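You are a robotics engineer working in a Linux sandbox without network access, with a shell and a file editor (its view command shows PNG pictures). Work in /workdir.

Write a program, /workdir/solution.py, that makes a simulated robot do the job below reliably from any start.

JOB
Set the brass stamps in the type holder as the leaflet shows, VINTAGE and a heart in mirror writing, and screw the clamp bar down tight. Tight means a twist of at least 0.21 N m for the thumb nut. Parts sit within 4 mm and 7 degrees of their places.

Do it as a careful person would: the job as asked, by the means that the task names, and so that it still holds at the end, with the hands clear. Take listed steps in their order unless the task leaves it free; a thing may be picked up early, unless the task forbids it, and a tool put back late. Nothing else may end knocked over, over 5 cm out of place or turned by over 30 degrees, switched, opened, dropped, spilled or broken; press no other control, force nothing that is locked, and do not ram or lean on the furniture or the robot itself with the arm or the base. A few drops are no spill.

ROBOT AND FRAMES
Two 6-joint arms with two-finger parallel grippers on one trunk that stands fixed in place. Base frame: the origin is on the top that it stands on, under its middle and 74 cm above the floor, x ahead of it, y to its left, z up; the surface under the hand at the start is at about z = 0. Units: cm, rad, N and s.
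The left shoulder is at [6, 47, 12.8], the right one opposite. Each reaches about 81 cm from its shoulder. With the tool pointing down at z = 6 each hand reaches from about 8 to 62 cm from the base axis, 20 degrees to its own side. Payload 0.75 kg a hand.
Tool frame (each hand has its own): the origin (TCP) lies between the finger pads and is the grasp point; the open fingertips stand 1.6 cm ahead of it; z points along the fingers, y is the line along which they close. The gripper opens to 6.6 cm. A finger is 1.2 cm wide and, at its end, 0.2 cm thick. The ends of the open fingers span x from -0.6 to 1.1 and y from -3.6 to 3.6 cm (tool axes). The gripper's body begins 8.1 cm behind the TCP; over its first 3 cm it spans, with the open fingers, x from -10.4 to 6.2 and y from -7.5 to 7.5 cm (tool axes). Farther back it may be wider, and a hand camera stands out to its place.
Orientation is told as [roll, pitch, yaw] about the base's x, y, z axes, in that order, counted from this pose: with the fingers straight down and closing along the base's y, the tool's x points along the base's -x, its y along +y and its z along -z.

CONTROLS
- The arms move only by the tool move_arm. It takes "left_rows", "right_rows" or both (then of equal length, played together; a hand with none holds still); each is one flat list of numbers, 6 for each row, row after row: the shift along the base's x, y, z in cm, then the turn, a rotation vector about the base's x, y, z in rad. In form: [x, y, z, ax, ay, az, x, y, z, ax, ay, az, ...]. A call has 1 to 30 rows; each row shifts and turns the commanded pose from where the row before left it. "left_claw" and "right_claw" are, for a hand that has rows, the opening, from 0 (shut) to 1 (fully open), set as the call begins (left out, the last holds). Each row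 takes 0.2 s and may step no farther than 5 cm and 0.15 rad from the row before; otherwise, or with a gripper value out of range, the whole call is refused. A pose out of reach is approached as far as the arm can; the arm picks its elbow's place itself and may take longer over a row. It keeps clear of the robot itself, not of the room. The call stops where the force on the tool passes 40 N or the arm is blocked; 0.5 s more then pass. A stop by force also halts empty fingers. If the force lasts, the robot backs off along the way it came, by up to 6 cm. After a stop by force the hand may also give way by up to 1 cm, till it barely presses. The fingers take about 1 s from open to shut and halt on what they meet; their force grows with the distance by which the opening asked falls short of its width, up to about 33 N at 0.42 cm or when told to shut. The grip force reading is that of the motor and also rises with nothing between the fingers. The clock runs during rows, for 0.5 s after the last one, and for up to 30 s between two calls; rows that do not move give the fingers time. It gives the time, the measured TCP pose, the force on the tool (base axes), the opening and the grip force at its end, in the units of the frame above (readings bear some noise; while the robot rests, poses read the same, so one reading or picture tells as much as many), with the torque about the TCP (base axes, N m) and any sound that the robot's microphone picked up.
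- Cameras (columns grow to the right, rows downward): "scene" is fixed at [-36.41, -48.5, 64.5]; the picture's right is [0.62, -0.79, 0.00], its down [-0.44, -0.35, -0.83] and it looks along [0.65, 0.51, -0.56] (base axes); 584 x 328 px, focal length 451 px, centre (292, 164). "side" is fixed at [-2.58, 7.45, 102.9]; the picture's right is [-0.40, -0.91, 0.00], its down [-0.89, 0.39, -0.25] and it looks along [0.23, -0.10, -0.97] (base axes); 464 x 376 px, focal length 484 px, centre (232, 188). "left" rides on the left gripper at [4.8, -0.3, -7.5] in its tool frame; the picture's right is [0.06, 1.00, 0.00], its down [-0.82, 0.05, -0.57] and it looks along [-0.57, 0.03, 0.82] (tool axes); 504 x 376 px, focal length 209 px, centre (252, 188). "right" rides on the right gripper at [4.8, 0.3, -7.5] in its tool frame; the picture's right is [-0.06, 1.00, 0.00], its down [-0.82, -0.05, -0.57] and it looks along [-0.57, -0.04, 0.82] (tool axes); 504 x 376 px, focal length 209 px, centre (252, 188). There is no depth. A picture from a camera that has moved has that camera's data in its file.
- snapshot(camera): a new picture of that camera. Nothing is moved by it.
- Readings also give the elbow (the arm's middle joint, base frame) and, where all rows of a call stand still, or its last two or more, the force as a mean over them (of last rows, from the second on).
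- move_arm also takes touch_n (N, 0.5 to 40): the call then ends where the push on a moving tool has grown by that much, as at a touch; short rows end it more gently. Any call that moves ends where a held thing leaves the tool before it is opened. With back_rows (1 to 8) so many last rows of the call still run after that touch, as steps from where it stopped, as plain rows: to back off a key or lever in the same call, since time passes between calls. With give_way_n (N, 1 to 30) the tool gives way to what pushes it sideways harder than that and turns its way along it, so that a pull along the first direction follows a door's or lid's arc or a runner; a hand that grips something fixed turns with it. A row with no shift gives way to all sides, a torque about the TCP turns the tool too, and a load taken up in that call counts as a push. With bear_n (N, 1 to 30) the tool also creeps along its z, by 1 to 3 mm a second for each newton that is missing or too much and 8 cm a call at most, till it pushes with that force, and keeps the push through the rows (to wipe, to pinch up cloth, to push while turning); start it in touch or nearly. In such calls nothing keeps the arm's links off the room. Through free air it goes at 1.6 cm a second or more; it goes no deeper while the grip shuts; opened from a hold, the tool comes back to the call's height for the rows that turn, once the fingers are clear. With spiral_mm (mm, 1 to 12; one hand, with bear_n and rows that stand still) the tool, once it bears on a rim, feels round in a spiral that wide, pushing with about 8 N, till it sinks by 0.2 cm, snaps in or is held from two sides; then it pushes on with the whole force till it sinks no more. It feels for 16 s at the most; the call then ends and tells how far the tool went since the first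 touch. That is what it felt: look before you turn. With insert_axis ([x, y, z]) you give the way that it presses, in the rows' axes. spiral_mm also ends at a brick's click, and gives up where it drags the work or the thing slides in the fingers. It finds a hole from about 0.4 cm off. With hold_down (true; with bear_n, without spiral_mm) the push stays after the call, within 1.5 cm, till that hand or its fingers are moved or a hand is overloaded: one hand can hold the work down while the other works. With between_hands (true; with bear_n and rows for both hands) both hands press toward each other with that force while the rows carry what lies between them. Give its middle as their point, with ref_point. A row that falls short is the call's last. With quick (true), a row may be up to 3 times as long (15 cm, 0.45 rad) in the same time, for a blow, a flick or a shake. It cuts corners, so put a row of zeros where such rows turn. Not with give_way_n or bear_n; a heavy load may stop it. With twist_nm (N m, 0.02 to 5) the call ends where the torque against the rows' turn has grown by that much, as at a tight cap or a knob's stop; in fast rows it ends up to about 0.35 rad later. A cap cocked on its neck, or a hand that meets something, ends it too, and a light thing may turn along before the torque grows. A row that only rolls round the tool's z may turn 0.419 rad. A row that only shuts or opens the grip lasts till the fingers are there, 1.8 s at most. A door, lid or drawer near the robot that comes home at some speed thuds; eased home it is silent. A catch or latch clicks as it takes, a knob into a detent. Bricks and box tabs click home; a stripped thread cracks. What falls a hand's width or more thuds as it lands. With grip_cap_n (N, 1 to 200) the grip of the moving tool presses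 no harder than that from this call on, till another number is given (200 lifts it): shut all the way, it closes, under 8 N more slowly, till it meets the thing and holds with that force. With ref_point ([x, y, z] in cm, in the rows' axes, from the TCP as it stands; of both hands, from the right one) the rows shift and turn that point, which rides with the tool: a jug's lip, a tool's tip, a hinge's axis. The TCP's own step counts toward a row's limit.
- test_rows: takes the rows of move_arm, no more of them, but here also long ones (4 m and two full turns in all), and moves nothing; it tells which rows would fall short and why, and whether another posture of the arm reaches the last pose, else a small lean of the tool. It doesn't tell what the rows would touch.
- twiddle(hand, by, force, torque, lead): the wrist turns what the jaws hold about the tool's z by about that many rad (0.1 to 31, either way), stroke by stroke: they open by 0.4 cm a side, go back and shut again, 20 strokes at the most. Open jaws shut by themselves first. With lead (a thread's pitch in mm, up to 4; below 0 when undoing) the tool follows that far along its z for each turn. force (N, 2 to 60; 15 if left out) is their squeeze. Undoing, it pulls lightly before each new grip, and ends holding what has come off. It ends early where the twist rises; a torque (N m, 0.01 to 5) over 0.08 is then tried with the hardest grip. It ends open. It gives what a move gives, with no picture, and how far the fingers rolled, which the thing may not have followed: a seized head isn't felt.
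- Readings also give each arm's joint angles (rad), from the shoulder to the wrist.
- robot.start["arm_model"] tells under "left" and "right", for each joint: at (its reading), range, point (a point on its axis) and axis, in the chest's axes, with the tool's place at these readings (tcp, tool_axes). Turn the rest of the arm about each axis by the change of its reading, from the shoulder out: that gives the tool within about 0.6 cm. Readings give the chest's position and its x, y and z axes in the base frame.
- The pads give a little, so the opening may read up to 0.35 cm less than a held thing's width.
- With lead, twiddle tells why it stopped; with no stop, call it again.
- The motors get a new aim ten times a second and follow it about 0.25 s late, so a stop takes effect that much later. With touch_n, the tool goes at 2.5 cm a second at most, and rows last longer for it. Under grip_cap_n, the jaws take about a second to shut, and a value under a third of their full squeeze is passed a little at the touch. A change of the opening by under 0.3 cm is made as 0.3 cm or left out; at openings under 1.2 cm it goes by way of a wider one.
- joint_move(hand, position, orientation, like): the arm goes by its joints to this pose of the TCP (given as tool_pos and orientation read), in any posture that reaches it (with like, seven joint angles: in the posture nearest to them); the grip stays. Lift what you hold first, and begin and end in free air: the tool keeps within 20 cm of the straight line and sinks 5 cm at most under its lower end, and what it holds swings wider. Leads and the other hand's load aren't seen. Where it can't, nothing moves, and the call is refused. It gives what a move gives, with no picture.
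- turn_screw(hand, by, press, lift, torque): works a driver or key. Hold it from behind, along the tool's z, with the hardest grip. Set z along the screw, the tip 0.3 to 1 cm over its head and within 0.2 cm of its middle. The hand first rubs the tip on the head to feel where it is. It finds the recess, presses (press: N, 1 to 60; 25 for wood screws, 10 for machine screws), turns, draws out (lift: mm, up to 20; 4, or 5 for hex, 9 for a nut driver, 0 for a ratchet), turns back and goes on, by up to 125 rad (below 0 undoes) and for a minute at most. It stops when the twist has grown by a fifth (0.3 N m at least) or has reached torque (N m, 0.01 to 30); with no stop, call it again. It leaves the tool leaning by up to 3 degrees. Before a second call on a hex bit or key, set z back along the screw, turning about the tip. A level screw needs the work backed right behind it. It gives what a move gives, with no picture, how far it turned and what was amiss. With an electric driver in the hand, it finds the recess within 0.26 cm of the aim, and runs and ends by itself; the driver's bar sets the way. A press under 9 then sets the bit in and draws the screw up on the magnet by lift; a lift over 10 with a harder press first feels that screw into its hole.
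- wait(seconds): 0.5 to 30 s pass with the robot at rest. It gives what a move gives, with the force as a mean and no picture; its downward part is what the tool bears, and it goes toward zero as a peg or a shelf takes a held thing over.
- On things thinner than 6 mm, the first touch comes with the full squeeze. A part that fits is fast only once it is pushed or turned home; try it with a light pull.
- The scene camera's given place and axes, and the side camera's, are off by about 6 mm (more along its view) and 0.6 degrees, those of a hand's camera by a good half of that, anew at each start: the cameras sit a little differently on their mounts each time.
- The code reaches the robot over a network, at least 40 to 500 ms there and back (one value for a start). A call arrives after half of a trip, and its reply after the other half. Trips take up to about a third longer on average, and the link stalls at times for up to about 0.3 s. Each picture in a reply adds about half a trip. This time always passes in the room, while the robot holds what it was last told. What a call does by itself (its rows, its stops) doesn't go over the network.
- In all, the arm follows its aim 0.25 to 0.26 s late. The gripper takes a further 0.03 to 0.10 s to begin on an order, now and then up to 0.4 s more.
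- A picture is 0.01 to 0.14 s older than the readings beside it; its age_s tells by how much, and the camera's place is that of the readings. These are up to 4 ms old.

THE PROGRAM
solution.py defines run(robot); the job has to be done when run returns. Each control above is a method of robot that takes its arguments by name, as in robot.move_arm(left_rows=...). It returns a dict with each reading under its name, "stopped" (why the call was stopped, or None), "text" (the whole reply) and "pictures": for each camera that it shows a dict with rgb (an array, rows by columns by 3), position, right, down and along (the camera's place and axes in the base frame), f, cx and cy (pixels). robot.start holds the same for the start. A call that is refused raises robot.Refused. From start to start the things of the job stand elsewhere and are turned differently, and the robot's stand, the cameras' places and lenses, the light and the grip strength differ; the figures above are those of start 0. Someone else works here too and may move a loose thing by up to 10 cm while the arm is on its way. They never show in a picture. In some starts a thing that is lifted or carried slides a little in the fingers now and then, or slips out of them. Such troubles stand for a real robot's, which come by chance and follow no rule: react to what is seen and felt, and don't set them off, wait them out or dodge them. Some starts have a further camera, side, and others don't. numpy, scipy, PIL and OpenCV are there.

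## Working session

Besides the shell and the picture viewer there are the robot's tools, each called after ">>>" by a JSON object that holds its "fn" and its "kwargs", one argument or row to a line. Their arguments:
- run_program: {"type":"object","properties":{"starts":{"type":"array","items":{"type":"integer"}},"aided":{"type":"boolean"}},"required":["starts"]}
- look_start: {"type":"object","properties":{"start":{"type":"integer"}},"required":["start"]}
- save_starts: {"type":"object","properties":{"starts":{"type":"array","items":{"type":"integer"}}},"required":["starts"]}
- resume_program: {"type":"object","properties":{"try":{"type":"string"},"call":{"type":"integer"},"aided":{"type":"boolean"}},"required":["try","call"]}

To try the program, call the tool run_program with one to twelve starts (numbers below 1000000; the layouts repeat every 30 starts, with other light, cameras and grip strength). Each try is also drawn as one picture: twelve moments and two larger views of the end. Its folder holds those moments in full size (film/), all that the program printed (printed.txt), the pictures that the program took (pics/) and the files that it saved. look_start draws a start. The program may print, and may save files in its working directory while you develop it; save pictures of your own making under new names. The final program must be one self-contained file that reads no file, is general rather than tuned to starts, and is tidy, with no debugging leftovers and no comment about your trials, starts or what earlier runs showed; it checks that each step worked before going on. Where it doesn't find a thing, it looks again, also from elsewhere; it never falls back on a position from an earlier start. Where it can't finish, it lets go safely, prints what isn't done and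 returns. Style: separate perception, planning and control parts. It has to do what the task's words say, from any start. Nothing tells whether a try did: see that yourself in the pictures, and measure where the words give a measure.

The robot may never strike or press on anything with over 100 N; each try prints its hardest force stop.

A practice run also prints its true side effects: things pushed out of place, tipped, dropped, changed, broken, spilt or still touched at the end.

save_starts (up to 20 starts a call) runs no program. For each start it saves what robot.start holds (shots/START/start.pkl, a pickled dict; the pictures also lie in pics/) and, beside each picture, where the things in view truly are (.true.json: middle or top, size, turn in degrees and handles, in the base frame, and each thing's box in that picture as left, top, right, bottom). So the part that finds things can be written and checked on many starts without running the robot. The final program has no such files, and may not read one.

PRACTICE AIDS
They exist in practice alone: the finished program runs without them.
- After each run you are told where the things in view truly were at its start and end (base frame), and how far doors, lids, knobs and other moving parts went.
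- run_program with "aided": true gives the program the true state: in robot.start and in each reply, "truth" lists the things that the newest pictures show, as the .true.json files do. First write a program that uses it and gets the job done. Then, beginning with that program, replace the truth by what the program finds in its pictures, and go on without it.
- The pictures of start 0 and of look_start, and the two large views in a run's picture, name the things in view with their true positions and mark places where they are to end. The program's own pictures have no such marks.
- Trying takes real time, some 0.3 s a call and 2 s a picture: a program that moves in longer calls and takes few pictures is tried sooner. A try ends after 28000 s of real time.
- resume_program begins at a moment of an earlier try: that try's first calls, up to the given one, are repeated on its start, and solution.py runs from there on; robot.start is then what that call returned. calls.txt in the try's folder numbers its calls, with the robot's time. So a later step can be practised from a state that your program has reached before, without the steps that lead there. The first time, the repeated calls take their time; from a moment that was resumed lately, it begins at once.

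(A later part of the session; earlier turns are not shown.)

View /workdir/tmp/a.png

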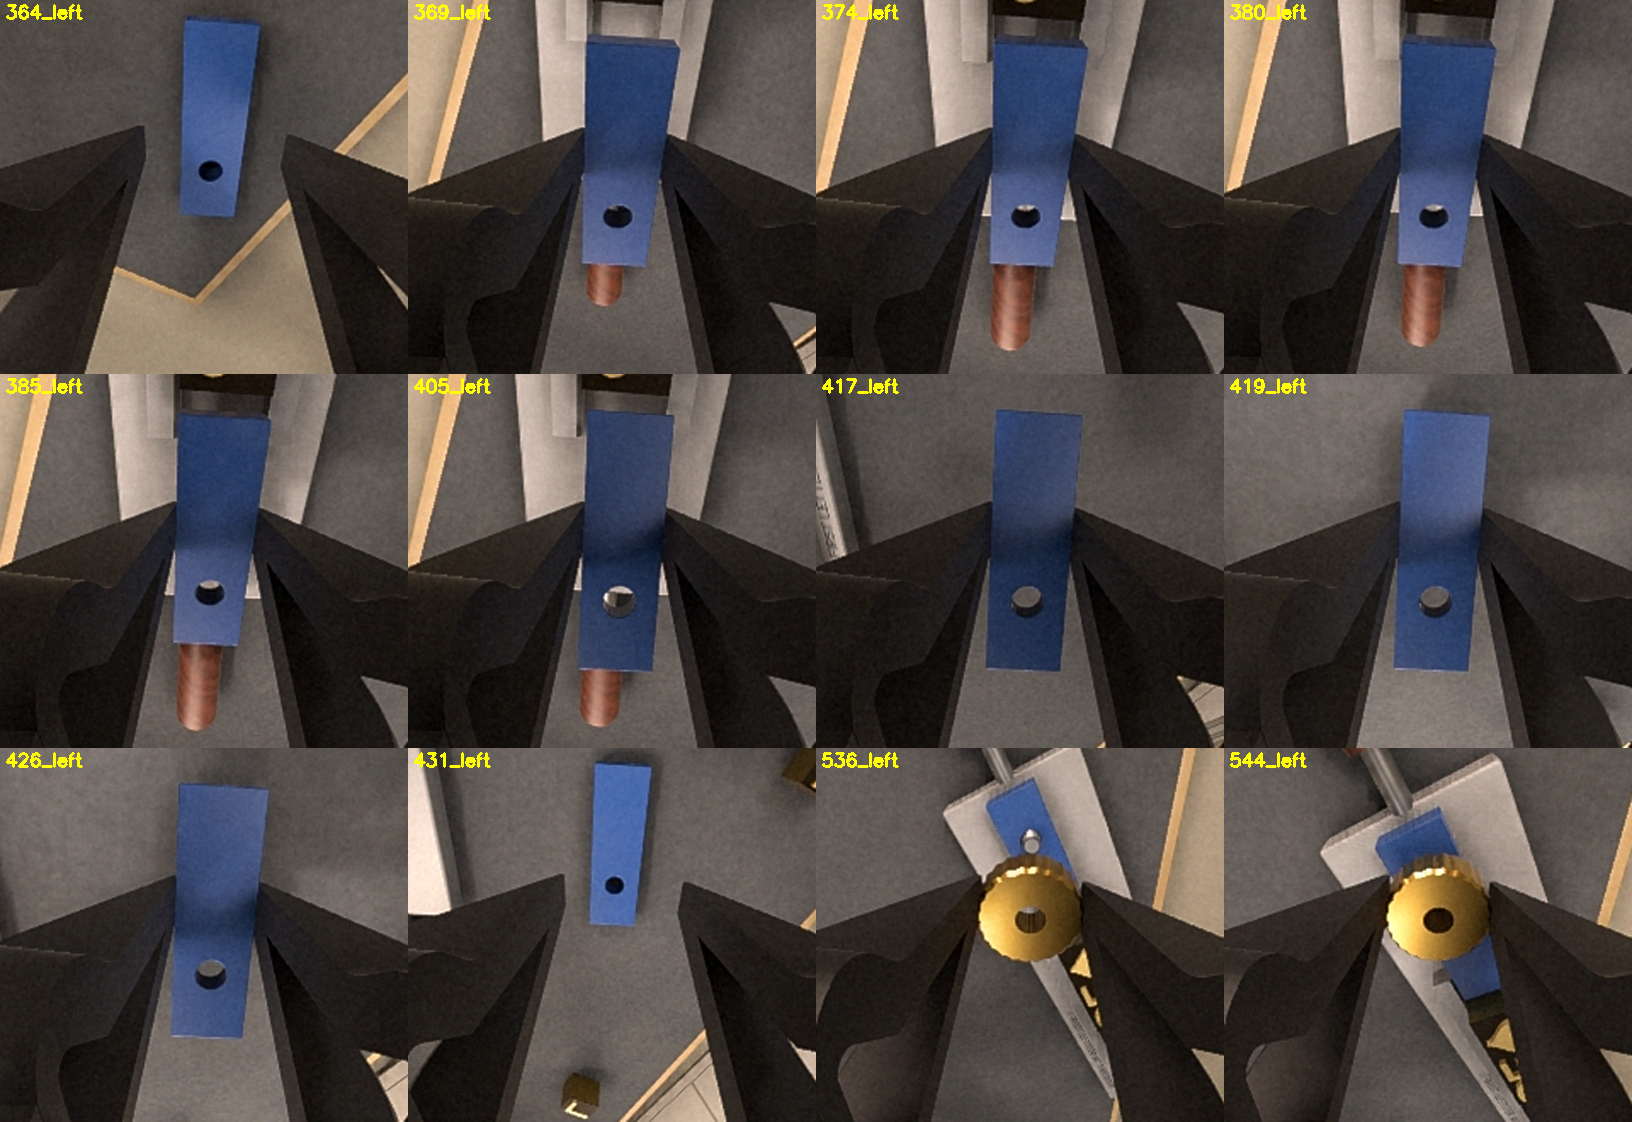

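```bash
cd /workdir && cat src/c_vision.py
```

```text
# ----------------------------------------------------------------------------------------------
# Perception: pictures and edge models
# ----------------------------------------------------------------------------------------------

LIGHT = np.array([1.0, 1.0, 1.0]) / 3
WARM = np.array([1.0, 0.0, -1.0])
FINGERTIP = np.array([0.27, 0.0, 1.5])
# Corners of one finger (x, y outward from its pad, z) in the tool frame.
FINGER_END = np.array([[0.85, 0, 1.6], [-0.3, 0, 1.6], [0.85, 0.25, 1.6], [-0.3, 0.25, 1.6], [1.9, 2.6, -3.5],
                       [-2.6, 0.6, -5.2], [-2.6, 2.6, -5.5]])
FINGER_ROOT = np.array([[1.9, 2.6, -3.5], [2.5, 0.8, -4.3], [2.5, 2.6, -4.3], [2.4, 2.6, -5.4], [-2.6, 0.6, -5.2],
                        [-2.6, 2.6, -5.5], [1.5, 2.6, -7], [-2, 0.7, -7.5], [1.5, 0.7, -7]])


def both_fingers(points, width):
    return [points * [1, sign, 1] + [0, sign * width / 2, 0] for sign in (-1, 1)]


class View:
    """One picture of a hand camera. `camera` is its pose in the frame in which things are sought."""

    def __init__(self, picture, hand, q, width):
        self.hand, self.q, self.width = hand, q, width
        self.focal = picture['f']
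        self.centre = np.array([picture['cx'], picture['cy']]) - 0.5
        self.rgb = cv2.GaussianBlur(picture['rgb'].astype(np.float32), (0, 0), 0.6)
        self.glare = self.rgb[..., 0] > 248
        self.free = np.zeros(self.rgb.shape[:2], np.uint8)
        self.free[2:-2, 2:-2] = 1
        self.camera = self.tool = np.eye(4)

    def blank(self, image, corners, margin):
        """Zero the part of an image that shows the solid with these corners."""
        if np.mean((corners - self.camera[:3, 3]) @ self.camera[:3, 2]) > 1:
            hull = cv2.convexHull(self.project(corners).round().astype(np.int32))
            cv2.fillConvexPoly(image, hull, 0)
            cv2.polylines(image, [hull], True, 0, 2 * margin + 1)

    def mask_fingers(self, mount):
        self.camera = mount
        for corners in both_fingers(FINGER_END, self.width) + both_fingers(FINGER_ROOT, self.width):
            self.blank(self.free, corners, 2)

    def project(self, points):
        local = (points - self.camera[:3, 3]) @ self.camera[:3, :3]
        return self.focal * local[..., :2] / np.maximum(local[..., 2:], 0.3) + self.centre

    def at(self, pixels):
        """Colours at a 2-D array of pixels, and which of them show the room rather than the fingers."""
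        pixels = pixels.astype(np.float32)
        return (cv2.remap(self.rgb, pixels, None, cv2.INTER_LINEAR, borderMode=cv2.BORDER_REPLICATE),
                cv2.remap(self.free, pixels, None, cv2.INTER_NEAREST) > 0)


def line(start, end, high, channel, spacing, facing=Z, hidden=0 * Z):
    """Samples on an edge; the colour channel is higher on the side that `high` points to.

    The edge shows when the face with the normal `facing` does, and that with the normal `hidden` does not.
    """
    start, end = np.array(start, float), np.array(end, float)
    count = max(1, round(np.linalg.norm(end - start) / spacing))
    return [np.r_[start + (end - start) * (k + 0.5) / count, unit(end - start), high, channel, facing, hidden]
            for k in range(count)]


class Edges:
    """Sample points on the edges of a thing, in its own frame. Boxes (low, high corner) can hide them."""

    def __init__(self, lines, boxes=()):
        columns = np.split(np.vstack(lines), 6, axis=1)
        self.points, self.along, self.high, self.channel, self.facing, self.hidden = columns
        self.boxes = [np.array(box, float) for box in boxes]

    def visible(self, eye):
        rays = eye - self.points + 1e-9
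        towards = unit(rays)
        seen = ((towards * self.facing).sum(1) > 0.05) & ((towards * self.hidden).sum(1) <= 0.05)
        for low, high in self.boxes:
            one, other = (low + 0.02 - self.points) / rays, (high - 0.02 - self.points) / rays
            seen &= np.maximum(one, other).min(1) < np.maximum(np.minimum(one, other).max(1), 0)
        return seen


def match_edges(view, edges, frame, radius):
    """Look for each visible edge sample within radius pixels of where the frame puts it.

    Returns the samples' places, how their pixels move across the edge per cm, the offsets found
    (pixels) and the number of samples that should have been seen.
    """
    eye, axes = view.camera[:3, 3], view.camera[:3, :3]
    points = apply(frame, edges.points)
    pixels = view.project(points)
    keep = edges.visible(apply(inverse(frame), eye)) & view.at(pixels[None])[1][0] & ((points - eye) @ axes[:, 2] > 1)
    if not keep.any():
        return points[keep], points[keep], np.zeros(0), 0
    points, pixels = points[keep], pixels[keep]
    normal = np.cross(points - eye, edges.along[keep] @ frame[:3, :3].T)
    normal *= np.where((normal * (edges.high[keep] @ frame[:3, :3].T)).sum(1) < 0, -1, 1)[:, None]
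    normal /= np.linalg.norm(normal @ axes[:, :2], axis=1)[:, None] + 1e-9
    slope = normal * view.focal / ((points - eye) @ axes[:, 2])[:, None]

    step, reach = max(0.5, radius / 12), (1 if radius < 6 else 2)
    count = round(radius / step) + reach + 1
    offsets = np.arange(-count, count + 1) * step
    colours, free = view.at(pixels[:, None] + offsets[:, None] * (normal @ axes[:, :2])[:, None])
    change = colours[:, 2 * reach:] - colours[:, :-2 * reach]
    channel = edges.channel[keep]
    rise = np.where(channel.any(1)[:, None], np.einsum('nkc,nc->nk', change, channel), np.linalg.norm(change, axis=2))
    offsets = offsets[reach:-reach]
    peak = (rise[:, 1:-1] >= rise[:, :-2]) & (rise[:, 1:-1] >= rise[:, 2:]) & free[:, reach + 1:-reach - 1]
    score = np.where(peak, rise[:, 1:-1], 0) / (1 + (offsets[1:-1] / radius) ** 2)
    best, rows = score.argmax(1) + 1, np.arange(len(points))
    left, top, right = rise[rows, best - 1], rise[rows, best], rise[rows, best + 1]
    offset = offsets[best] + step * 0.5 * (left - right) / np.minimum(left - 2 * top + right, -1e-6)
    found = score.max(1) > 2.5
    return points[found], slope[found], offset[found], len(points)


def twist_rows(points, slope, pivot):
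    """How the samples' pixels move when the thing is shifted and turned about the pivot."""
    return np.hstack([slope, np.cross(points - pivot, slope)])


def edge_weights(offset, radius):
    spread = max(radius / 3, 0.7)
    return 1 / (spread ** 2 + offset ** 2)


def finger_edges(width):
    lines = []
    for sign, ends in zip((-1, 1), both_fingers(np.array(
            [[0.828, 0.194, 1.561], [1.583, 1.812, -2.2], [-0.192, 0.015, 1.331], [-2.215, 0.575, -4.141],
             [0.622, -0.002, 1.516], [-0.081, -0.009, 1.497]]), width)):
        lines += [line(ends[0], ends[1], X, LIGHT, 0.3, -Z), line(ends[2], ends[3], -sign * Y, LIGHT, 0.3, -Z),
                  line(ends[4], ends[5], -sign * Y, LIGHT, 0.25, -Z)]
    return Edges(lines)


def find_mount(hand, views):
    """Pose of a hand's camera in the tool frame, from pictures of its fingers at several openings."""
    tilt, roll = math.radians(35), rot(-0.0596 * SIDE[hand] * Z)
    axes = np.array([Y, [-math.cos(tilt), 0, -math.sin(tilt)], [-math.sin(tilt), 0, math.cos(tilt)]]).T
    built = pose(roll @ [4.8, 0, -7.5], roll @ axes)
    prior, twist = np.diag(1 / np.array([0.28, 0.28, 0.4, 0.005, 0.005, 0.005]) ** 2), np.zeros(6)
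    models = [finger_edges(view.width) for view in views]
    for radius in (30, 30, 30, 20, 20, 20, 10, 10, 5, 5, 3, 3, 2, 2):
        matrix, vector = prior.copy(), -prior @ twist
        for view, edges in zip(views, models):
            view.camera = twisted(built, twist, built[:3, 3])
            points, slope, offset, _ = match_edges(view, edges, np.eye(4), radius)
            rows = -twist_rows(points, slope, view.camera[:3, 3])
            weighted = rows.T * edge_weights(offset, radius)
            matrix, vector = matrix + weighted @ rows, vector + weighted @ offset
        twist = twist + np.linalg.solve(matrix, vector)
    return twisted(built, twist, built[:3, 3])


# ----------------------------------------------------------------------------------------------
# Perception: board, holder and the arms' true poses
# ----------------------------------------------------------------------------------------------

# The board's frame lies on the mat, x along its length. The holder's frame lies on the mat under
# its middle, x toward the stop and y toward the top of the letters.
MAT_LEVEL = 1.12
BOARD_HALF, MAT_HALF = np.array([31.0, 14.0]), np.array([30.4, 13.4])
PLATE_ENDS, PLATE_HALF, PLATE_FOOT, PLATE_TOP = (-7.97, 16.39), 3.185, 0.1, 1.35
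RAIL_START, RAIL_INNER, RAIL_OUTER, RAIL_TOP = -1.66, 1.28, 2.0, 2.3
STOP_FACE, STOP_END = 15.01, 16.24
HOLDER_BOXES = [((PLATE_ENDS[0], -PLATE_HALF, 0), (PLATE_ENDS[1], PLATE_HALF, PLATE_TOP)),
                ((RAIL_START, RAIL_INNER, 0), (PLATE_ENDS[1], RAIL_OUTER, RAIL_TOP)),
                ((RAIL_START, -RAIL_OUTER, 0), (PLATE_ENDS[1], -RAIL_INNER, RAIL_TOP)),
                ((STOP_FACE, -RAIL_OUTER, 0), (PLATE_ENDS[1], RAIL_OUTER, RAIL_TOP)),
                ((-16.4, -1.1, 0.2), (PLATE_ENDS[0], 1.1, 2.4))]


def mat_edges(channel):
    a, b = MAT_HALF
    return Edges([line((-a, s * b, 0), (a, s * b, 0), s * Y, channel, 1.0) for s in (-1, 1)]
                 + [line((s * a, -b, 0), (s * a, b, 0), s * X, channel, 1.0) for s in (-1, 1)])


def holder_edges(with_rails):
    (rear, front), lines = PLATE_ENDS, []
    for s in (-1, 1):
        for x, y, outward in ((rear, 0.8, -X), (front, RAIL_OUTER, X)):
            lines += [((x, s * PLATE_HALF, PLATE_TOP), (x, s * y, PLATE_TOP), -outward, LIGHT, 0.4, Z, outward),
                      ((x, s * PLATE_HALF, PLATE_FOOT), (x, s * y, PLATE_FOOT), -outward, LIGHT, 0.4, outward)]
        lines += [((rear, s * PLATE_HALF, PLATE_TOP), (front, s * PLATE_HALF, PLATE_TOP), -s * Y, LIGHT, 0.6),
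                  ((STOP_END, 0, RAIL_TOP), (STOP_END, s * RAIL_OUTER, RAIL_TOP), -X, LIGHT, 0.5, Z, X)]
        if with_rails:
            inner, outer = (s * RAIL_INNER, RAIL_TOP), (s * RAIL_OUTER, RAIL_TOP)
            lines += [((RAIL_START, *inner), (STOP_FACE, *inner), s * Y, LIGHT, 0.7),
                      ((RAIL_START, *outer), (STOP_END, *outer), -s * Y, LIGHT, 0.7),
                      ((RAIL_START, *inner), (RAIL_START, *outer), X, LIGHT, 0.3),
                      ((STOP_FACE, 0, RAIL_TOP), (STOP_FACE, *inner), X, LIGHT, 0.4)]
    return Edges([line(*entry) for entry in lines], HOLDER_BOXES)


COARSE_EDGES = {'board': mat_edges(LIGHT), 'holder': holder_edges(False)}
FINE_EDGES = {'board': mat_edges(WARM), 'holder': holder_edges(True)}


def grid_of(xs, ys, level):
    xs, ys = np.meshgrid(xs, ys, indexing='ij')
    return np.dstack([xs, ys, np.full_like(xs, level)])


def blend(views, places, falloff=4):
    """What the pictures show at a 2-D array of places, the nearer pictures counting more; nan where unseen."""
    total, weight = 0, 0
    for view in views:
        colours, free = view.at(view.project(places))
        share = (free / np.linalg.norm(places - view.camera[:3, 3], axis=2) ** falloff)[..., None]
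        total, weight = total + colours * share, weight + share
    with np.errstate(invalid='ignore'):
        return total / weight


def top_view(views, level):
    """The pictures blended into one map of the table. Returns the cells' places and their colours."""
    places = grid_of(np.arange(4, 58, 0.5), np.arange(-52, 52, 0.5), level)
    return places, blend(views, places)


def best_placement(places, features, regions, yaws):
    """Slide and turn a pattern over feature maps. regions(x, y) gives (high, low) areas for each map."""
    cell = places[1, 0, 0] - places[0, 0, 0]
    xs, ys = np.meshgrid(*[np.arange(-34, 34.01, cell)] * 2, indexing='ij')
    maps = [np.nan_to_num(feature - np.nanmedian(feature)).astype(np.float32) for feature in features]
    results = []
    for yaw in yaws:
        areas = regions(xs * math.cos(yaw) + ys * math.sin(yaw), ys * math.cos(yaw) - xs * math.sin(yaw))
        score = sum(cv2.filter2D(feature, -1, high / high.sum() - low / low.sum(), borderType=cv2.BORDER_CONSTANT)
                    for feature, (high, low) in zip(maps, areas))
        results.append((score.max(), *places[np.unravel_index(score.argmax(), score.shape)][:2], yaw))
    return np.array(max(results)[1:])


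def find_board(places, colours, band):
    """The mat lies across the front of the robot, and a band inside its edge is darker than one outside."""
    def regions(x, y):
        outside = np.maximum(np.abs(x) - MAT_HALF[0], np.abs(y) - MAT_HALF[1])
        return [((outside > 0) & (outside < band), (outside < 0) & (outside > -band))]
    light = colours @ LIGHT
    light = np.clip(light / np.nanmedian(light), 0.55, 1.0)
    return best_placement(places, [light], regions, np.radians(np.arange(-120, -59, 2)))


def find_holder(places, colours, channel):
    """The holder is a plate with a red handle at one end. It stands out in blue when empty, and in green when full."""
    def regions(x, y):
        plate = np.maximum(np.abs(x - np.mean(PLATE_ENDS)) - np.ptp(PLATE_ENDS) / 2, np.abs(y) - PLATE_HALF)
        handle = np.maximum(np.abs(x + 13.3) - 3.1, np.abs(y) - 1.0)
        return [(plate < 0, (plate > 0) & (plate < 1.5)), (handle < 0, (handle > 0.5) & (handle < 2))]
    logs = np.log(colours + 10)
    features = [logs[..., channel], logs[..., 0] - logs[..., 1]]
    return best_placement(places, features, regions, np.radians(np.arange(0, 360, 3)))


class Registration:
    """Joint estimate of the board, the holder and what each arm's readings miss.

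    For an arm the unknowns are six joint offsets and a turn of its camera about the fingertips;
    for the board and the holder x, y and yaw. Each picture also gets a small pose error of its own.
    """
    SLOTS = {'left': slice(0, 9), 'right': slice(9, 18), 'board': slice(18, 21), 'holder': slice(21, 24)}
    ARM_SPREAD = [0.03, 0.02, 0.02, 0.06, 0.05, 0.06, 0.008, 0.008, 0.008]
    PICTURE_SPREAD = np.array([0.06, 0.06, 0.06, 0.003, 0.003, 0.003])

    def __init__(self):
        self.mounts = {}
        self.x = np.zeros(24)
        information = np.diag(np.array(self.ARM_SPREAD * 2 + [3, 3, 0.1] * 2) ** -2.0)
        for hand, side in SIDE.items():
            # The readings are off by degrees in direction, but only by millimetres in place.
            tool, axes, joints = arm_frames(hand, joint_angles(hand, tool_pose((30, 15 * side, 10))))
            rows = np.zeros((3, 24))
            rows[:, self.SLOTS[hand]][:, :6] = np.cross(axes, tool[:3, 3] - joints).T
            information += rows.T @ rows / 0.5 ** 2
        self.covariance = np.linalg.inv(information)

    def offsets(self, hand):
        return self.x[self.SLOTS[hand]][:6]

    def frame(self, name):
        x, y, yaw = self.x[self.SLOTS[name]]
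        return flat_pose(x, y, MAT_LEVEL, yaw)

    def restarted(self, views, board, holder):
        """A new estimate from pictures of the whole table, given a rough x, y and yaw of board and holder."""
        result = copy.deepcopy(self)
        result.x[18:] = *board, *holder
        result.covariance[18:, 18:] += np.diag([3, 3, 0.1] * 2) ** 2
        result.absorb(views, (24, 24, 16, 16, 10, 10, 6, 6, 4, 3, 2, 2))
        return result

    def loosen(self, hand, spread):
        """Allow for the arm's errors having changed a little, and the holder having shifted by about this much."""
        self.covariance[self.SLOTS[hand], self.SLOTS[hand]] += np.eye(9) * 0.0004 ** 2
        self.covariance[self.SLOTS['holder'], self.SLOTS['holder']] += np.diag([spread, spread, spread / 12]) ** 2

    def place(self, view, error=np.zeros(6)):
        """Set the poses of the view's tool and camera. Returns how the camera moves with the arm's unknowns."""
        values = self.x[self.SLOTS[view.hand]]
        tool, axes, joints = arm_frames(view.hand, view.q + values[:6])
        pivot = apply(tool, FINGERTIP)
        view.tool = twisted(tool, error, pivot)
        view.camera = view.tool @ twisted(self.mounts[view.hand], np.r_[0, 0, 0, values[6:]], FINGERTIP)
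        return np.block([[np.cross(axes, pivot - joints).T, np.zeros((3, 3))], [axes.T, tool[:3, :3]]])

    def equations(self, view, error, radius):
        """Normal equations of one picture in the 24 unknowns and its own error."""
        by_arm = self.place(view, error)
        matrix = np.diag(np.r_[np.zeros(24), self.PICTURE_SPREAD ** -2.0])
        vector = np.r_[np.zeros(24), -error / self.PICTURE_SPREAD ** 2]
        view.support = {}
        for name, edges in (FINE_EDGES if radius < 5 else COARSE_EDGES).items():
            frame = self.frame(name)
            points, slope, offset, expected = match_edges(view, edges, frame, radius)
            view.support[name] = (int(np.sum(np.abs(offset) < 1)), expected)
            rows = np.zeros((len(offset), 30))
            rows[:, 24:] = -twist_rows(points, slope, apply(view.tool, FINGERTIP))
            rows[:, self.SLOTS[view.hand]] = rows[:, 24:] @ by_arm
            rows[:, self.SLOTS[name]] = twist_rows(points, slope, frame[:3, 3])[:, [0, 1, 5]]
            weighted = rows.T * edge_weights(offset, radius) / 3
            matrix, vector = matrix + weighted @ rows, vector + weighted @ offset
        return matrix, vector

    def absorb(self, views, radii):
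        """Refine the estimate with new pictures, searching for edges within each radius in turn."""
        start, prior = self.x.copy(), np.linalg.inv(self.covariance)
        errors = [np.zeros(6) for _ in views]
        for radius in radii:
            total, pull, own = prior.copy(), prior @ (start - self.x), []
            for view, error in zip(views, errors):
                matrix, vector = self.equations(view, error, radius)
                own.append(np.linalg.solve(matrix[24:, 24:], np.c_[matrix[24:, :24], vector[24:]]))
                total += matrix[:24, :24] - matrix[:24, 24:] @ own[-1][:, :24]
                pull += vector[:24] - matrix[:24, 24:] @ own[-1][:, 24]
            step = np.linalg.solve(total, pull)
            self.x += step
            errors = [error + terms[:, 24] - terms[:, :24] @ step for error, terms in zip(errors, own)]
        self.covariance = np.linalg.inv(total)
        for view, error in zip(views, errors):
            self.place(view, error)


def support_of(name, views):
    """The share of the board's or the holder's edges that were found in registered pictures."""
    found, expected = np.sum([view.support[name] for view in views], axis=0)
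    return found / max(expected, 1)
```

```bash
cd /workdir && cat src/d_parts.py | sed -n 1,330p
```

```text
# ----------------------------------------------------------------------------------------------
# Perception: the loose parts
# ----------------------------------------------------------------------------------------------

# A part's frame lies in its middle. A stamp's letter faces +z, its top toward +y; the bar's nose is at +x.
STAMP_WIDTHS = {'V': 2.0, 'I': 1.2, 'N': 1.8, 'T': 1.7, 'A': 2.2, 'G': 2.3, 'E': 1.6, 'heart': 2.5, 'L': 1.4, 'H': 2.6}
HALF = {name: np.array([width / 2, 1.1, 1.15]) for name, width in STAMP_WIDTHS.items()}
HALF.update(bar=np.array([3.55, 1.1, 0.5]), nut=np.array([1.5, 1.5, 0.6]))
LETTER_LEVEL, RELIEF, CHAMFER, BAR_HOLE = 1.05, 0.2, 0.15, -1.5
BRASS, BLUE, PALE = np.array([[0.25, 0, -0.475], [-0.325, 0, 0.25], [0, 1, -0.7]])
GLYPH_CELL, LETTER_CELL = 0.02, 0.08
# Half the width of each mirrored letter, and the middle lines of its strokes.
STROKES = {
    'V': (0.88, [[(-0.8, 1), (0, -0.68), (0.8, 1)]]),
    'I': (0.51, [[(-1, 0.68), (1, 0.68)], [(-1, -0.68), (1, -0.68)], [(0, -1), (0, 1)]]),
    'N': (0.84, [[(-0.67, 1), (-0.67, -1)], [(0.67, 1), (0.67, -1)], [(-0.75, -0.75), (0.75, 0.75)]]),
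    'T': (0.76, [[(-1, 0.68), (1, 0.68)], [(0, -1), (0, 0.68)]]),
    'A': (1.0, [[(-0.88, -1), (0, 0.68), (0.88, -1)], [(-0.5, -0.31), (0.5, -0.31)]]),
    'G': (1.07, [[(0.91 * math.cos(t), 0.68 * math.sin(t)) for t in np.linspace(2.35, -3.04, 24)],
                 [(-1, -0.07), (-0.12, -0.07)]]),
    'E': (0.69, [[(-1, 0.68), (1, 0.68)], [(-1, -0.68), (1, -0.68)], [(0.53, -1), (0.53, 1)], [(-0.4, 0), (0.5, 0)]]),
    'L': (0.62, [[(-1, -0.68), (1, -0.68)], [(0.45, -1), (0.45, 1)]]),
    'H': (1.25, [[(-1.08, 1), (-1.08, -1)], [(1.08, 1), (1.08, -1)], [(-1, 0), (1, 0)]])}


def centred_steps(half, cell):
    return np.arange(-round(half / cell), round(half / cell) + 1) * cell


def draw_glyph(name):
    """The raised shape on a stamp's face as an image, indexed by x and y."""
    places = grid_of(centred_steps(1.6, GLYPH_CELL), centred_steps(1.6, GLYPH_CELL), 0.0)
    image = np.zeros(places.shape[:2], np.uint8)

    def pixels(points):
        return ((np.array(points)[:, ::-1] + 1.6) / GLYPH_CELL).round().astype(np.int32)

    if name == 'heart':
        t = np.linspace(0, 2 * math.pi, 80)
        heights = 0.15 + 0.78 * np.cos(t) - 0.3 * np.cos(2 * t) - 0.12 * np.cos(3 * t) - 0.06 * np.cos(4 * t)
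        return cv2.fillPoly(image, [pixels(np.c_[0.97 * np.sin(t) ** 3, heights])], 1)
    half_width, strokes = STROKES[name]
    cv2.polylines(image, [pixels(stroke) for stroke in strokes], False, 1, 15)
    return image * (np.abs(places[..., :2]) < (half_width, 0.84)).all(2)


def glyph_lines(glyph, sharp):
    """The outline of a raised shape: half way up its wall, or only the sharp upper rim where the wall is hidden."""
    lines = []
    for contour in cv2.findContours(glyph, cv2.RETR_LIST, cv2.CHAIN_APPROX_NONE)[0]:
        corners = cv2.approxPolyDP(contour, 1.2, True)[:, 0, ::-1] * GLYPH_CELL - 1.6
        corners = np.c_[corners, np.full(len(corners), LETTER_LEVEL + sharp * RELIEF / 2)]
        for start, end in zip(corners, np.roll(corners, 1, axis=0)):
            if np.linalg.norm(end - start) > 0.12:
                inward = unit(np.cross(end - start, Z))
                lines.append(line(start, end, inward, PALE, 0.15, Z, sharp * (-inward - 0.1 * Z)))
    return lines


def solid_lines(sections, channel):
    """The outline of a convex solid, given by level sections (anticlockwise corners, height) from the bottom up."""
    corners = np.array([np.c_[section, np.full(len(section), height)] for section, height in sections])
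    following = np.roll(corners, -1, axis=1)
    walls = unit(np.cross((following - corners)[:-1], np.diff(corners, axis=0)))
    faces = np.concatenate([0 * walls[:1] - Z, walls, 0 * walls[:1] + Z])
    edges = [(corners, following, faces[:-1], faces[1:]), (corners[:-1], corners[1:], walls, np.roll(walls, 1, axis=1))]
    return [line(start, end, -one - other, channel, 0.25, *order) for arrays in edges
            for start, end, one, other in zip(*[array.reshape(-1, 3) for array in arrays])
            for order in ((one, other), (other, one))]


def ring(radius, count=24):
    angles = np.arange(count) * 2 * math.pi / count
    return radius * np.c_[np.cos(angles), np.sin(angles)]


def hole_lines(centre, radius, channel):
    rim = np.c_[ring(radius, 16), np.zeros(16)]
    return [line(centre + start, centre + end, start + end, channel, 1)
            for start, end in zip(rim, np.roll(rim, 1, axis=0))]


def rectangle(half):
    return half[:2] * np.array([(1, 1), (-1, 1), (-1, -1), (1, -1)])


SOFT_GLYPHS = {name: cv2.GaussianBlur(draw_glyph(name).astype(np.float32), (0, 0), 4) for name in STAMP_WIDTHS}


def letter_template(name, sight=Z):
    """Places on a stamp's face, and how much of the raised shape and its walls is seen at each from a direction."""
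    places = grid_of(*[centred_steps(half - 0.02, LETTER_CELL) for half in HALF[name][:2]], LETTER_LEVEL)
    sweep = np.linspace(-0.4, 0.4, 3)[:, None, None, None] * RELIEF * sight[:2] / max(sight[2], 0.25)
    index = ((places[..., :2] + sweep + 1.6) / GLYPH_CELL).round().astype(int).clip(0, len(SOFT_GLYPHS[name]) - 1)
    return places, SOFT_GLYPHS[name][index[..., 0], index[..., 1]].max(0)


TEMPLATES = {name: letter_template(name)[1] for name in STAMP_WIDTHS}


def outline_lines(name):
    if name == 'bar':
        return (solid_lines([(rectangle(HALF[name]), z) for z in (-0.5, 0.5)], BLUE)
                + hole_lines(np.array([BAR_HOLE, 0, 0.5]), 0.47, BLUE))
    if name == 'nut':
        return solid_lines([(ring(1.485), z) for z in (-0.6, 0.6)], BRASS) + hole_lines(0.6 * Z, 0.43, LIGHT)
    body, foot = rectangle(HALF[name]), rectangle(HALF[name] - CHAMFER)
    return solid_lines([(foot, -1.15), (body, CHAMFER - 1.15), (body, 1.15 - RELIEF)], BRASS)


def face_lines(name):
    """What a stamp's face shows from close by: the letter's rim, and the border between the dark face and the sides."""
    corners = np.c_[rectangle(HALF[name]), np.full(4, 1.15 - RELIEF)]
    following = np.roll(corners, -1, axis=0)
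    border = [line(start, end, side - Z, LIGHT, 0.12, side, -Z)
              for start, end, side in zip(corners, following, unit(np.cross(following - corners, Z)))]
    return glyph_lines(draw_glyph(name), True) + border


LETTER_EDGES = {name: Edges(glyph_lines(draw_glyph(name), False)) for name in STAMP_WIDTHS}
OUTLINES = {name: Edges(outline_lines(name)) for name in HALF}
HELD_EDGES = {name: Edges(outline_lines(name) + (face_lines(name) if name in STAMP_WIDTHS else [])) for name in HALF}


def views_of(views, point, most=6):
    """The nearest pictures that show the point."""
    around = point + 0.6 * np.array([[X, -X, Y, -Y]])
    showing = [view for view in views if (point - view.camera[:3, 3]) @ view.camera[:3, 2] > 3
               and view.at(view.project(around))[1].sum() >= 3]
    return sorted(showing, key=lambda view: np.linalg.norm(point - view.camera[:3, 3]))[:most]


def fit_edges(edges, start, views, reaches, spread):
    """Move a thing from the pose `start` until its edges lie on those in the pictures.

    Edges are sought within each of the reaches (cm) in turn; spread tells how far each coordinate of the
    pose may be off. Returns the pose and the share of its edges that the pictures bear out.
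    """
    prior, twist, frame = np.diag(np.asarray(spread, float) ** -2), np.zeros(6), start
    for reach in reaches:
        matrix, vector, close, expected = prior.copy(), -prior @ twist, 0.0, 0
        for view in views:
            radius = max(2.0, reach * view.focal / np.linalg.norm(frame[:3, 3] - view.camera[:3, 3]))
            points, slope, offset, count = match_edges(view, edges, frame, radius)
            rows = twist_rows(points, slope, frame[:3, 3])
            weighted = rows.T * edge_weights(offset, radius)
            matrix, vector = matrix + weighted @ rows, vector + weighted @ offset
            close, expected = close + np.exp(-offset ** 2 / 2).sum(), expected + count
        twist = twist + np.linalg.solve(matrix, vector)
        frame = twisted(start, twist, start[:3, 3])
    return frame, close / max(expected, 12)


def sight_of(view, frame):
    """The direction from a stamp's face to the camera, in the stamp's axes."""
    return unit(apply(inverse(frame), view.camera[:3, 3]) - LETTER_LEVEL * Z)


def letter_match(name, frame, view):
    """For a stamp in about this pose: its letter's correlation with a picture, its contrast, and the share in sight."""
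    frame = fit_edges(LETTER_EDGES[name], frame, [view], (0.2, 0.1, 0.1), (0.1, 0.1, 0.1, 0.001, 0.001, 0.02))[0]
    places, template = letter_template(name, sight_of(view, frame))
    colours, free = view.at(view.project(apply(frame, places)))
    raised, sunk = colours[free & (template > 0.8), 1], colours[free & (template < 0.3), 1]
    if free.mean() <= 0.5 or not (len(raised) and len(sunk)):
        return 0.0, 0.0, 0.001
    light, dark = np.median(raised), np.percentile(sunk, 40)
    correlation = np.corrcoef(colours[free] @ PALE, template[free])[0, 1]
    return correlation, max(light - dark, 0) / (light + dark + 1), free.mean()


ON_FLAT = (1.0, 1.0, 0.01, 0.001, 0.001, 0.3)
ANY_POSE = (1.0, 1.0, 0.6, 0.3, 0.3, 0.3)


def fit_letter(name, start, views):
    """Refine a stamp's pose by its letter. Also returns how well the nearest pictures match that letter."""
    if not views:
        return start, 0.0
    frame = fit_edges(LETTER_EDGES[name], start, views, (0.3, 0.3, 0.2, 0.1, 0.1), ON_FLAT)[0]
    correlations, _, shares = np.transpose([letter_match(name, frame, view) for view in views[:4]])
    distances = [np.linalg.norm(view.camera[:3, 3] - frame[:3, 3]) for view in views[:4]]
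    return frame, np.average(correlations, weights=(shares / distances) ** 6)


def spot_letters(views, centre, radius, level):
    """The best place of each letter among stamps that stand on the level: a list of (score, name, pose)."""
    steps = centred_steps(radius, LETTER_CELL)
    light = blend(views, grid_of(centre[0] + steps, centre[1] + steps, level + 1.15 + LETTER_LEVEL)) @ PALE
    light = np.nan_to_num(light, nan=20).astype(np.float32)
    middle, best = (len(steps) - 1) / 2, {name: (-1.0, name, None) for name in STAMP_WIDTHS}
    for degrees in range(0, 360, 10):
        turned = cv2.warpAffine(light, cv2.getRotationMatrix2D((middle, middle), -degrees, 1), light.shape,
                                borderMode=cv2.BORDER_REFLECT)
        for name, template in TEMPLATES.items():
            scores = cv2.matchTemplate(turned, template, cv2.TM_CCOEFF_NORMED)
            if scores.max() > best[name][0]:
                cell = np.unravel_index(scores.argmax(), scores.shape) + (np.array(template.shape) - 1) / 2
                frame = flat_pose(*centre[:2], level + 1.15, math.radians(degrees))
                best[name] = (scores.max(), name, frame @ pose((*(cell - middle) * LETTER_CELL, 0)))
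    return list(best.values())


def tilt_of(frame):
    return math.acos(min(1.0, max(-1.0, frame[2, 2])))


def height_of(name, frame):
    """Height of a part's middle above its lowest point."""
    up = np.abs(frame[2, :3])
    return 1.5 * math.hypot(*up[:2]) + 0.6 * up[2] if name == 'nut' else up @ HALF[name]


def righting(direction):
    """The least turn, as a rotation vector, that makes a direction point up."""
    normal = np.cross(direction, Z)
    return unit(normal) * math.atan2(np.linalg.norm(normal), direction[2])


def upper_axis(frame):
    """That one of a frame's six axis directions which points up the most, in the frame itself."""
    index = np.abs(frame[2, :3]).argmax()
    return np.eye(3)[index] * np.sign(frame[2, index])


def touching(name, frame, level):
    """The pose raised or lowered until the part's lowest point is on a level."""
    return shifted(frame, (level + height_of(name, frame) - frame[2, 3]) * Z)


def resting(name, frame, level):
    """The pose laid flat on a level."""
    return touching(name, pose(frame[:3, 3], rot(righting(frame[:3, :3] @ upper_axis(frame))) @ frame[:3, :3]), level)


def fit_outline(name, starts, views, levels):
    """The best fit of a part's outline from several rough poses, laid flat on a level unless it clearly leans."""
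    edges, loose = OUTLINES[name], ON_FLAT if name in STAMP_WIDTHS else ANY_POSE
    rough = sorted((fit_edges(edges, start, views[:4], (0.8, 0.8, 0.5, 0.3, 0.2, 0.1), loose) for start in starts),
                   key=lambda fit: -fit[1])
    free = max((fit_edges(edges, frame, views, (0.4, 0.3, 0.2, 0.1, 0.1), ANY_POSE) for frame, _ in rough[:3]),
               key=lambda fit: fit[1])
    flat = max((fit_edges(edges, resting(name, frame, level), views, (0.3, 0.2, 0.1, 0.1), ON_FLAT)
                for level in levels for frame in (rough[0][0], free[0])), key=lambda fit: fit[1])
    return free if free[1] > flat[1] + 0.08 else flat


def corners_of(name, margin=0.0):
    return np.array(list(itertools.product((1, -1), repeat=3))) * (HALF[name] + margin)


def rim_pieces():
    """The corners of short pieces of the board's wooden rim."""
    inner, outer = rectangle(MAT_HALF), rectangle(BOARD_HALF)
    return [np.array([(*(corners[k - 1] + (corners[k] - corners[k - 1]) * part / 10), z) for corners in (inner, outer)
                      for part in (piece, piece + 1) for z in (-MAT_LEVEL, 0.1)])
            for k in range(4) for piece in range(10)]


def tinted(view, board, parts):
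    """A copy of the view that tells how much each pixel has the colour of brass and of the bar.

    Glare, and the colour of wood on the board's rim, leave that open. Known parts have neither colour.
    """
    view, blueness = copy.copy(view), (view.rgb[..., 2] + 4) / (view.rgb[..., 0] + 4)
    off_rim = np.ones_like(view.free)
    for corners in rim_pieces():
        view.blank(off_rim, apply(board, corners), 1)
    brass = np.minimum((0.8 - blueness) / 0.15, np.maximum(np.where(off_rim, 1, 0.35), (0.63 - blueness) / 0.1))
    tints = np.dstack([np.maximum(brass, 0.3 * view.glare), (blueness - 1.2) / 0.2])
    view.rgb = np.clip(tints, 0, 1).astype(np.float32)
    for name, frame in parts.items():
        view.blank(view.rgb, apply(frame, corners_of(name, 0.1)), 1)
    return view


BOX_TURNS = [turn for axes in itertools.permutations(np.eye(3)) for signs in itertools.product((1, -1), repeat=3)
             for turn in [np.array(axes) * signs] if np.linalg.det(turn) > 0]


def letter_evidence(name, frame, views):
    """From 0 to 1, how surely the pictures show a stamp's letter on its face; about a half if none shows that face."""
    facing = [view for view in views if sight_of(view, frame)[2] > 0.22]
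    facing.sort(key=lambda view: -sight_of(view, frame)[2])
    if not facing:
        return 0.45 if frame[2, 2] < -0.7 else 0.5
    return np.interp(max(np.prod(letter_match(name, frame, view)[:2]) for view in facing[:2]), (0.15, 0.4), (0, 1))


def turn_to_letter(name, box, views):
    """Of the poses that fill about the same box, that which its outline and its letter bear out best, and a score."""
    body, middle, fits = HALF[name] - RELIEF / 2 * Z, pose(-RELIEF / 2 * Z), []
    flat, level = np.abs(box[2, :3]).max() > math.cos(0.02), box[2, 3] - height_of(name, box)
    for turn in BOX_TURNS:
        if np.abs(np.abs(turn) @ body - body).max() < 0.22:
            start = box @ middle @ pose(rotation=turn) @ inverse(middle)
            frame, support = fit_edges(OUTLINES[name], touching(name, start, level) if flat else start, views[:5],
                                       (0.3, 0.2, 0.1, 0.1), ON_FLAT if flat else ANY_POSE)
            fits.append((frame, support + 0.6 * (letter_evidence(name, frame, views) - 0.5)))
    return max(fits, key=lambda fit: fit[1])


def turn_to_hole(frame, views):
    """The bar's pose with the upper face on top and the hole at the end where the pictures show it."""
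    def hole_contrast(candidate):
        face = np.sign(candidate[:3, 2] @ (views[0].camera[:3, 3] - candidate[:3, 3])) * 0.5 * Z
        inner, outer = (blend(views, apply(candidate, np.c_[ring(radius), np.zeros(24)] + face + BAR_HOLE * X)[None])[0]
                        for radius in (0.25, 0.8))
        return np.nan_to_num(np.abs(inner - outer)).sum()

    if frame[2, 2] < 0:
        frame = frame @ pose(rotation=rot(math.pi * X))
    return max(frame, frame @ pose(rotation=rot(math.pi * Z)), key=hole_contrast)


def is_upright(frame):
    return tilt_of(frame) < 0.9


# The leaflet's frame lies in the middle of its foot, z up along the sheet and x into it.
LEAFLET_HALF_WIDTH, LEAFLET_HEIGHT, LEAFLET_LEAN = 21.0, 29.5, 0.45
LEAFLET_EDGES = Edges(
    [line((0, y, 1), (0, y, LEAFLET_HEIGHT), Y, 0 * X, 1, -X) for y in (-LEAFLET_HALF_WIDTH, LEAFLET_HALF_WIDTH)]
    + [line((0, -LEAFLET_HALF_WIDTH, LEAFLET_HEIGHT), (0, LEAFLET_HALF_WIDTH, LEAFLET_HEIGHT), Z, 0 * X, 1, -X)])


def find_leaflet(board, views):
    """The leaflet stands behind the board. Returns its pose and how well the pictures bear it out."""
    ahead = [view for view in views if view.camera[0, 2] > 0.3]
    leaning = pose(rotation=rot(LEAFLET_LEAN * Y))
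```

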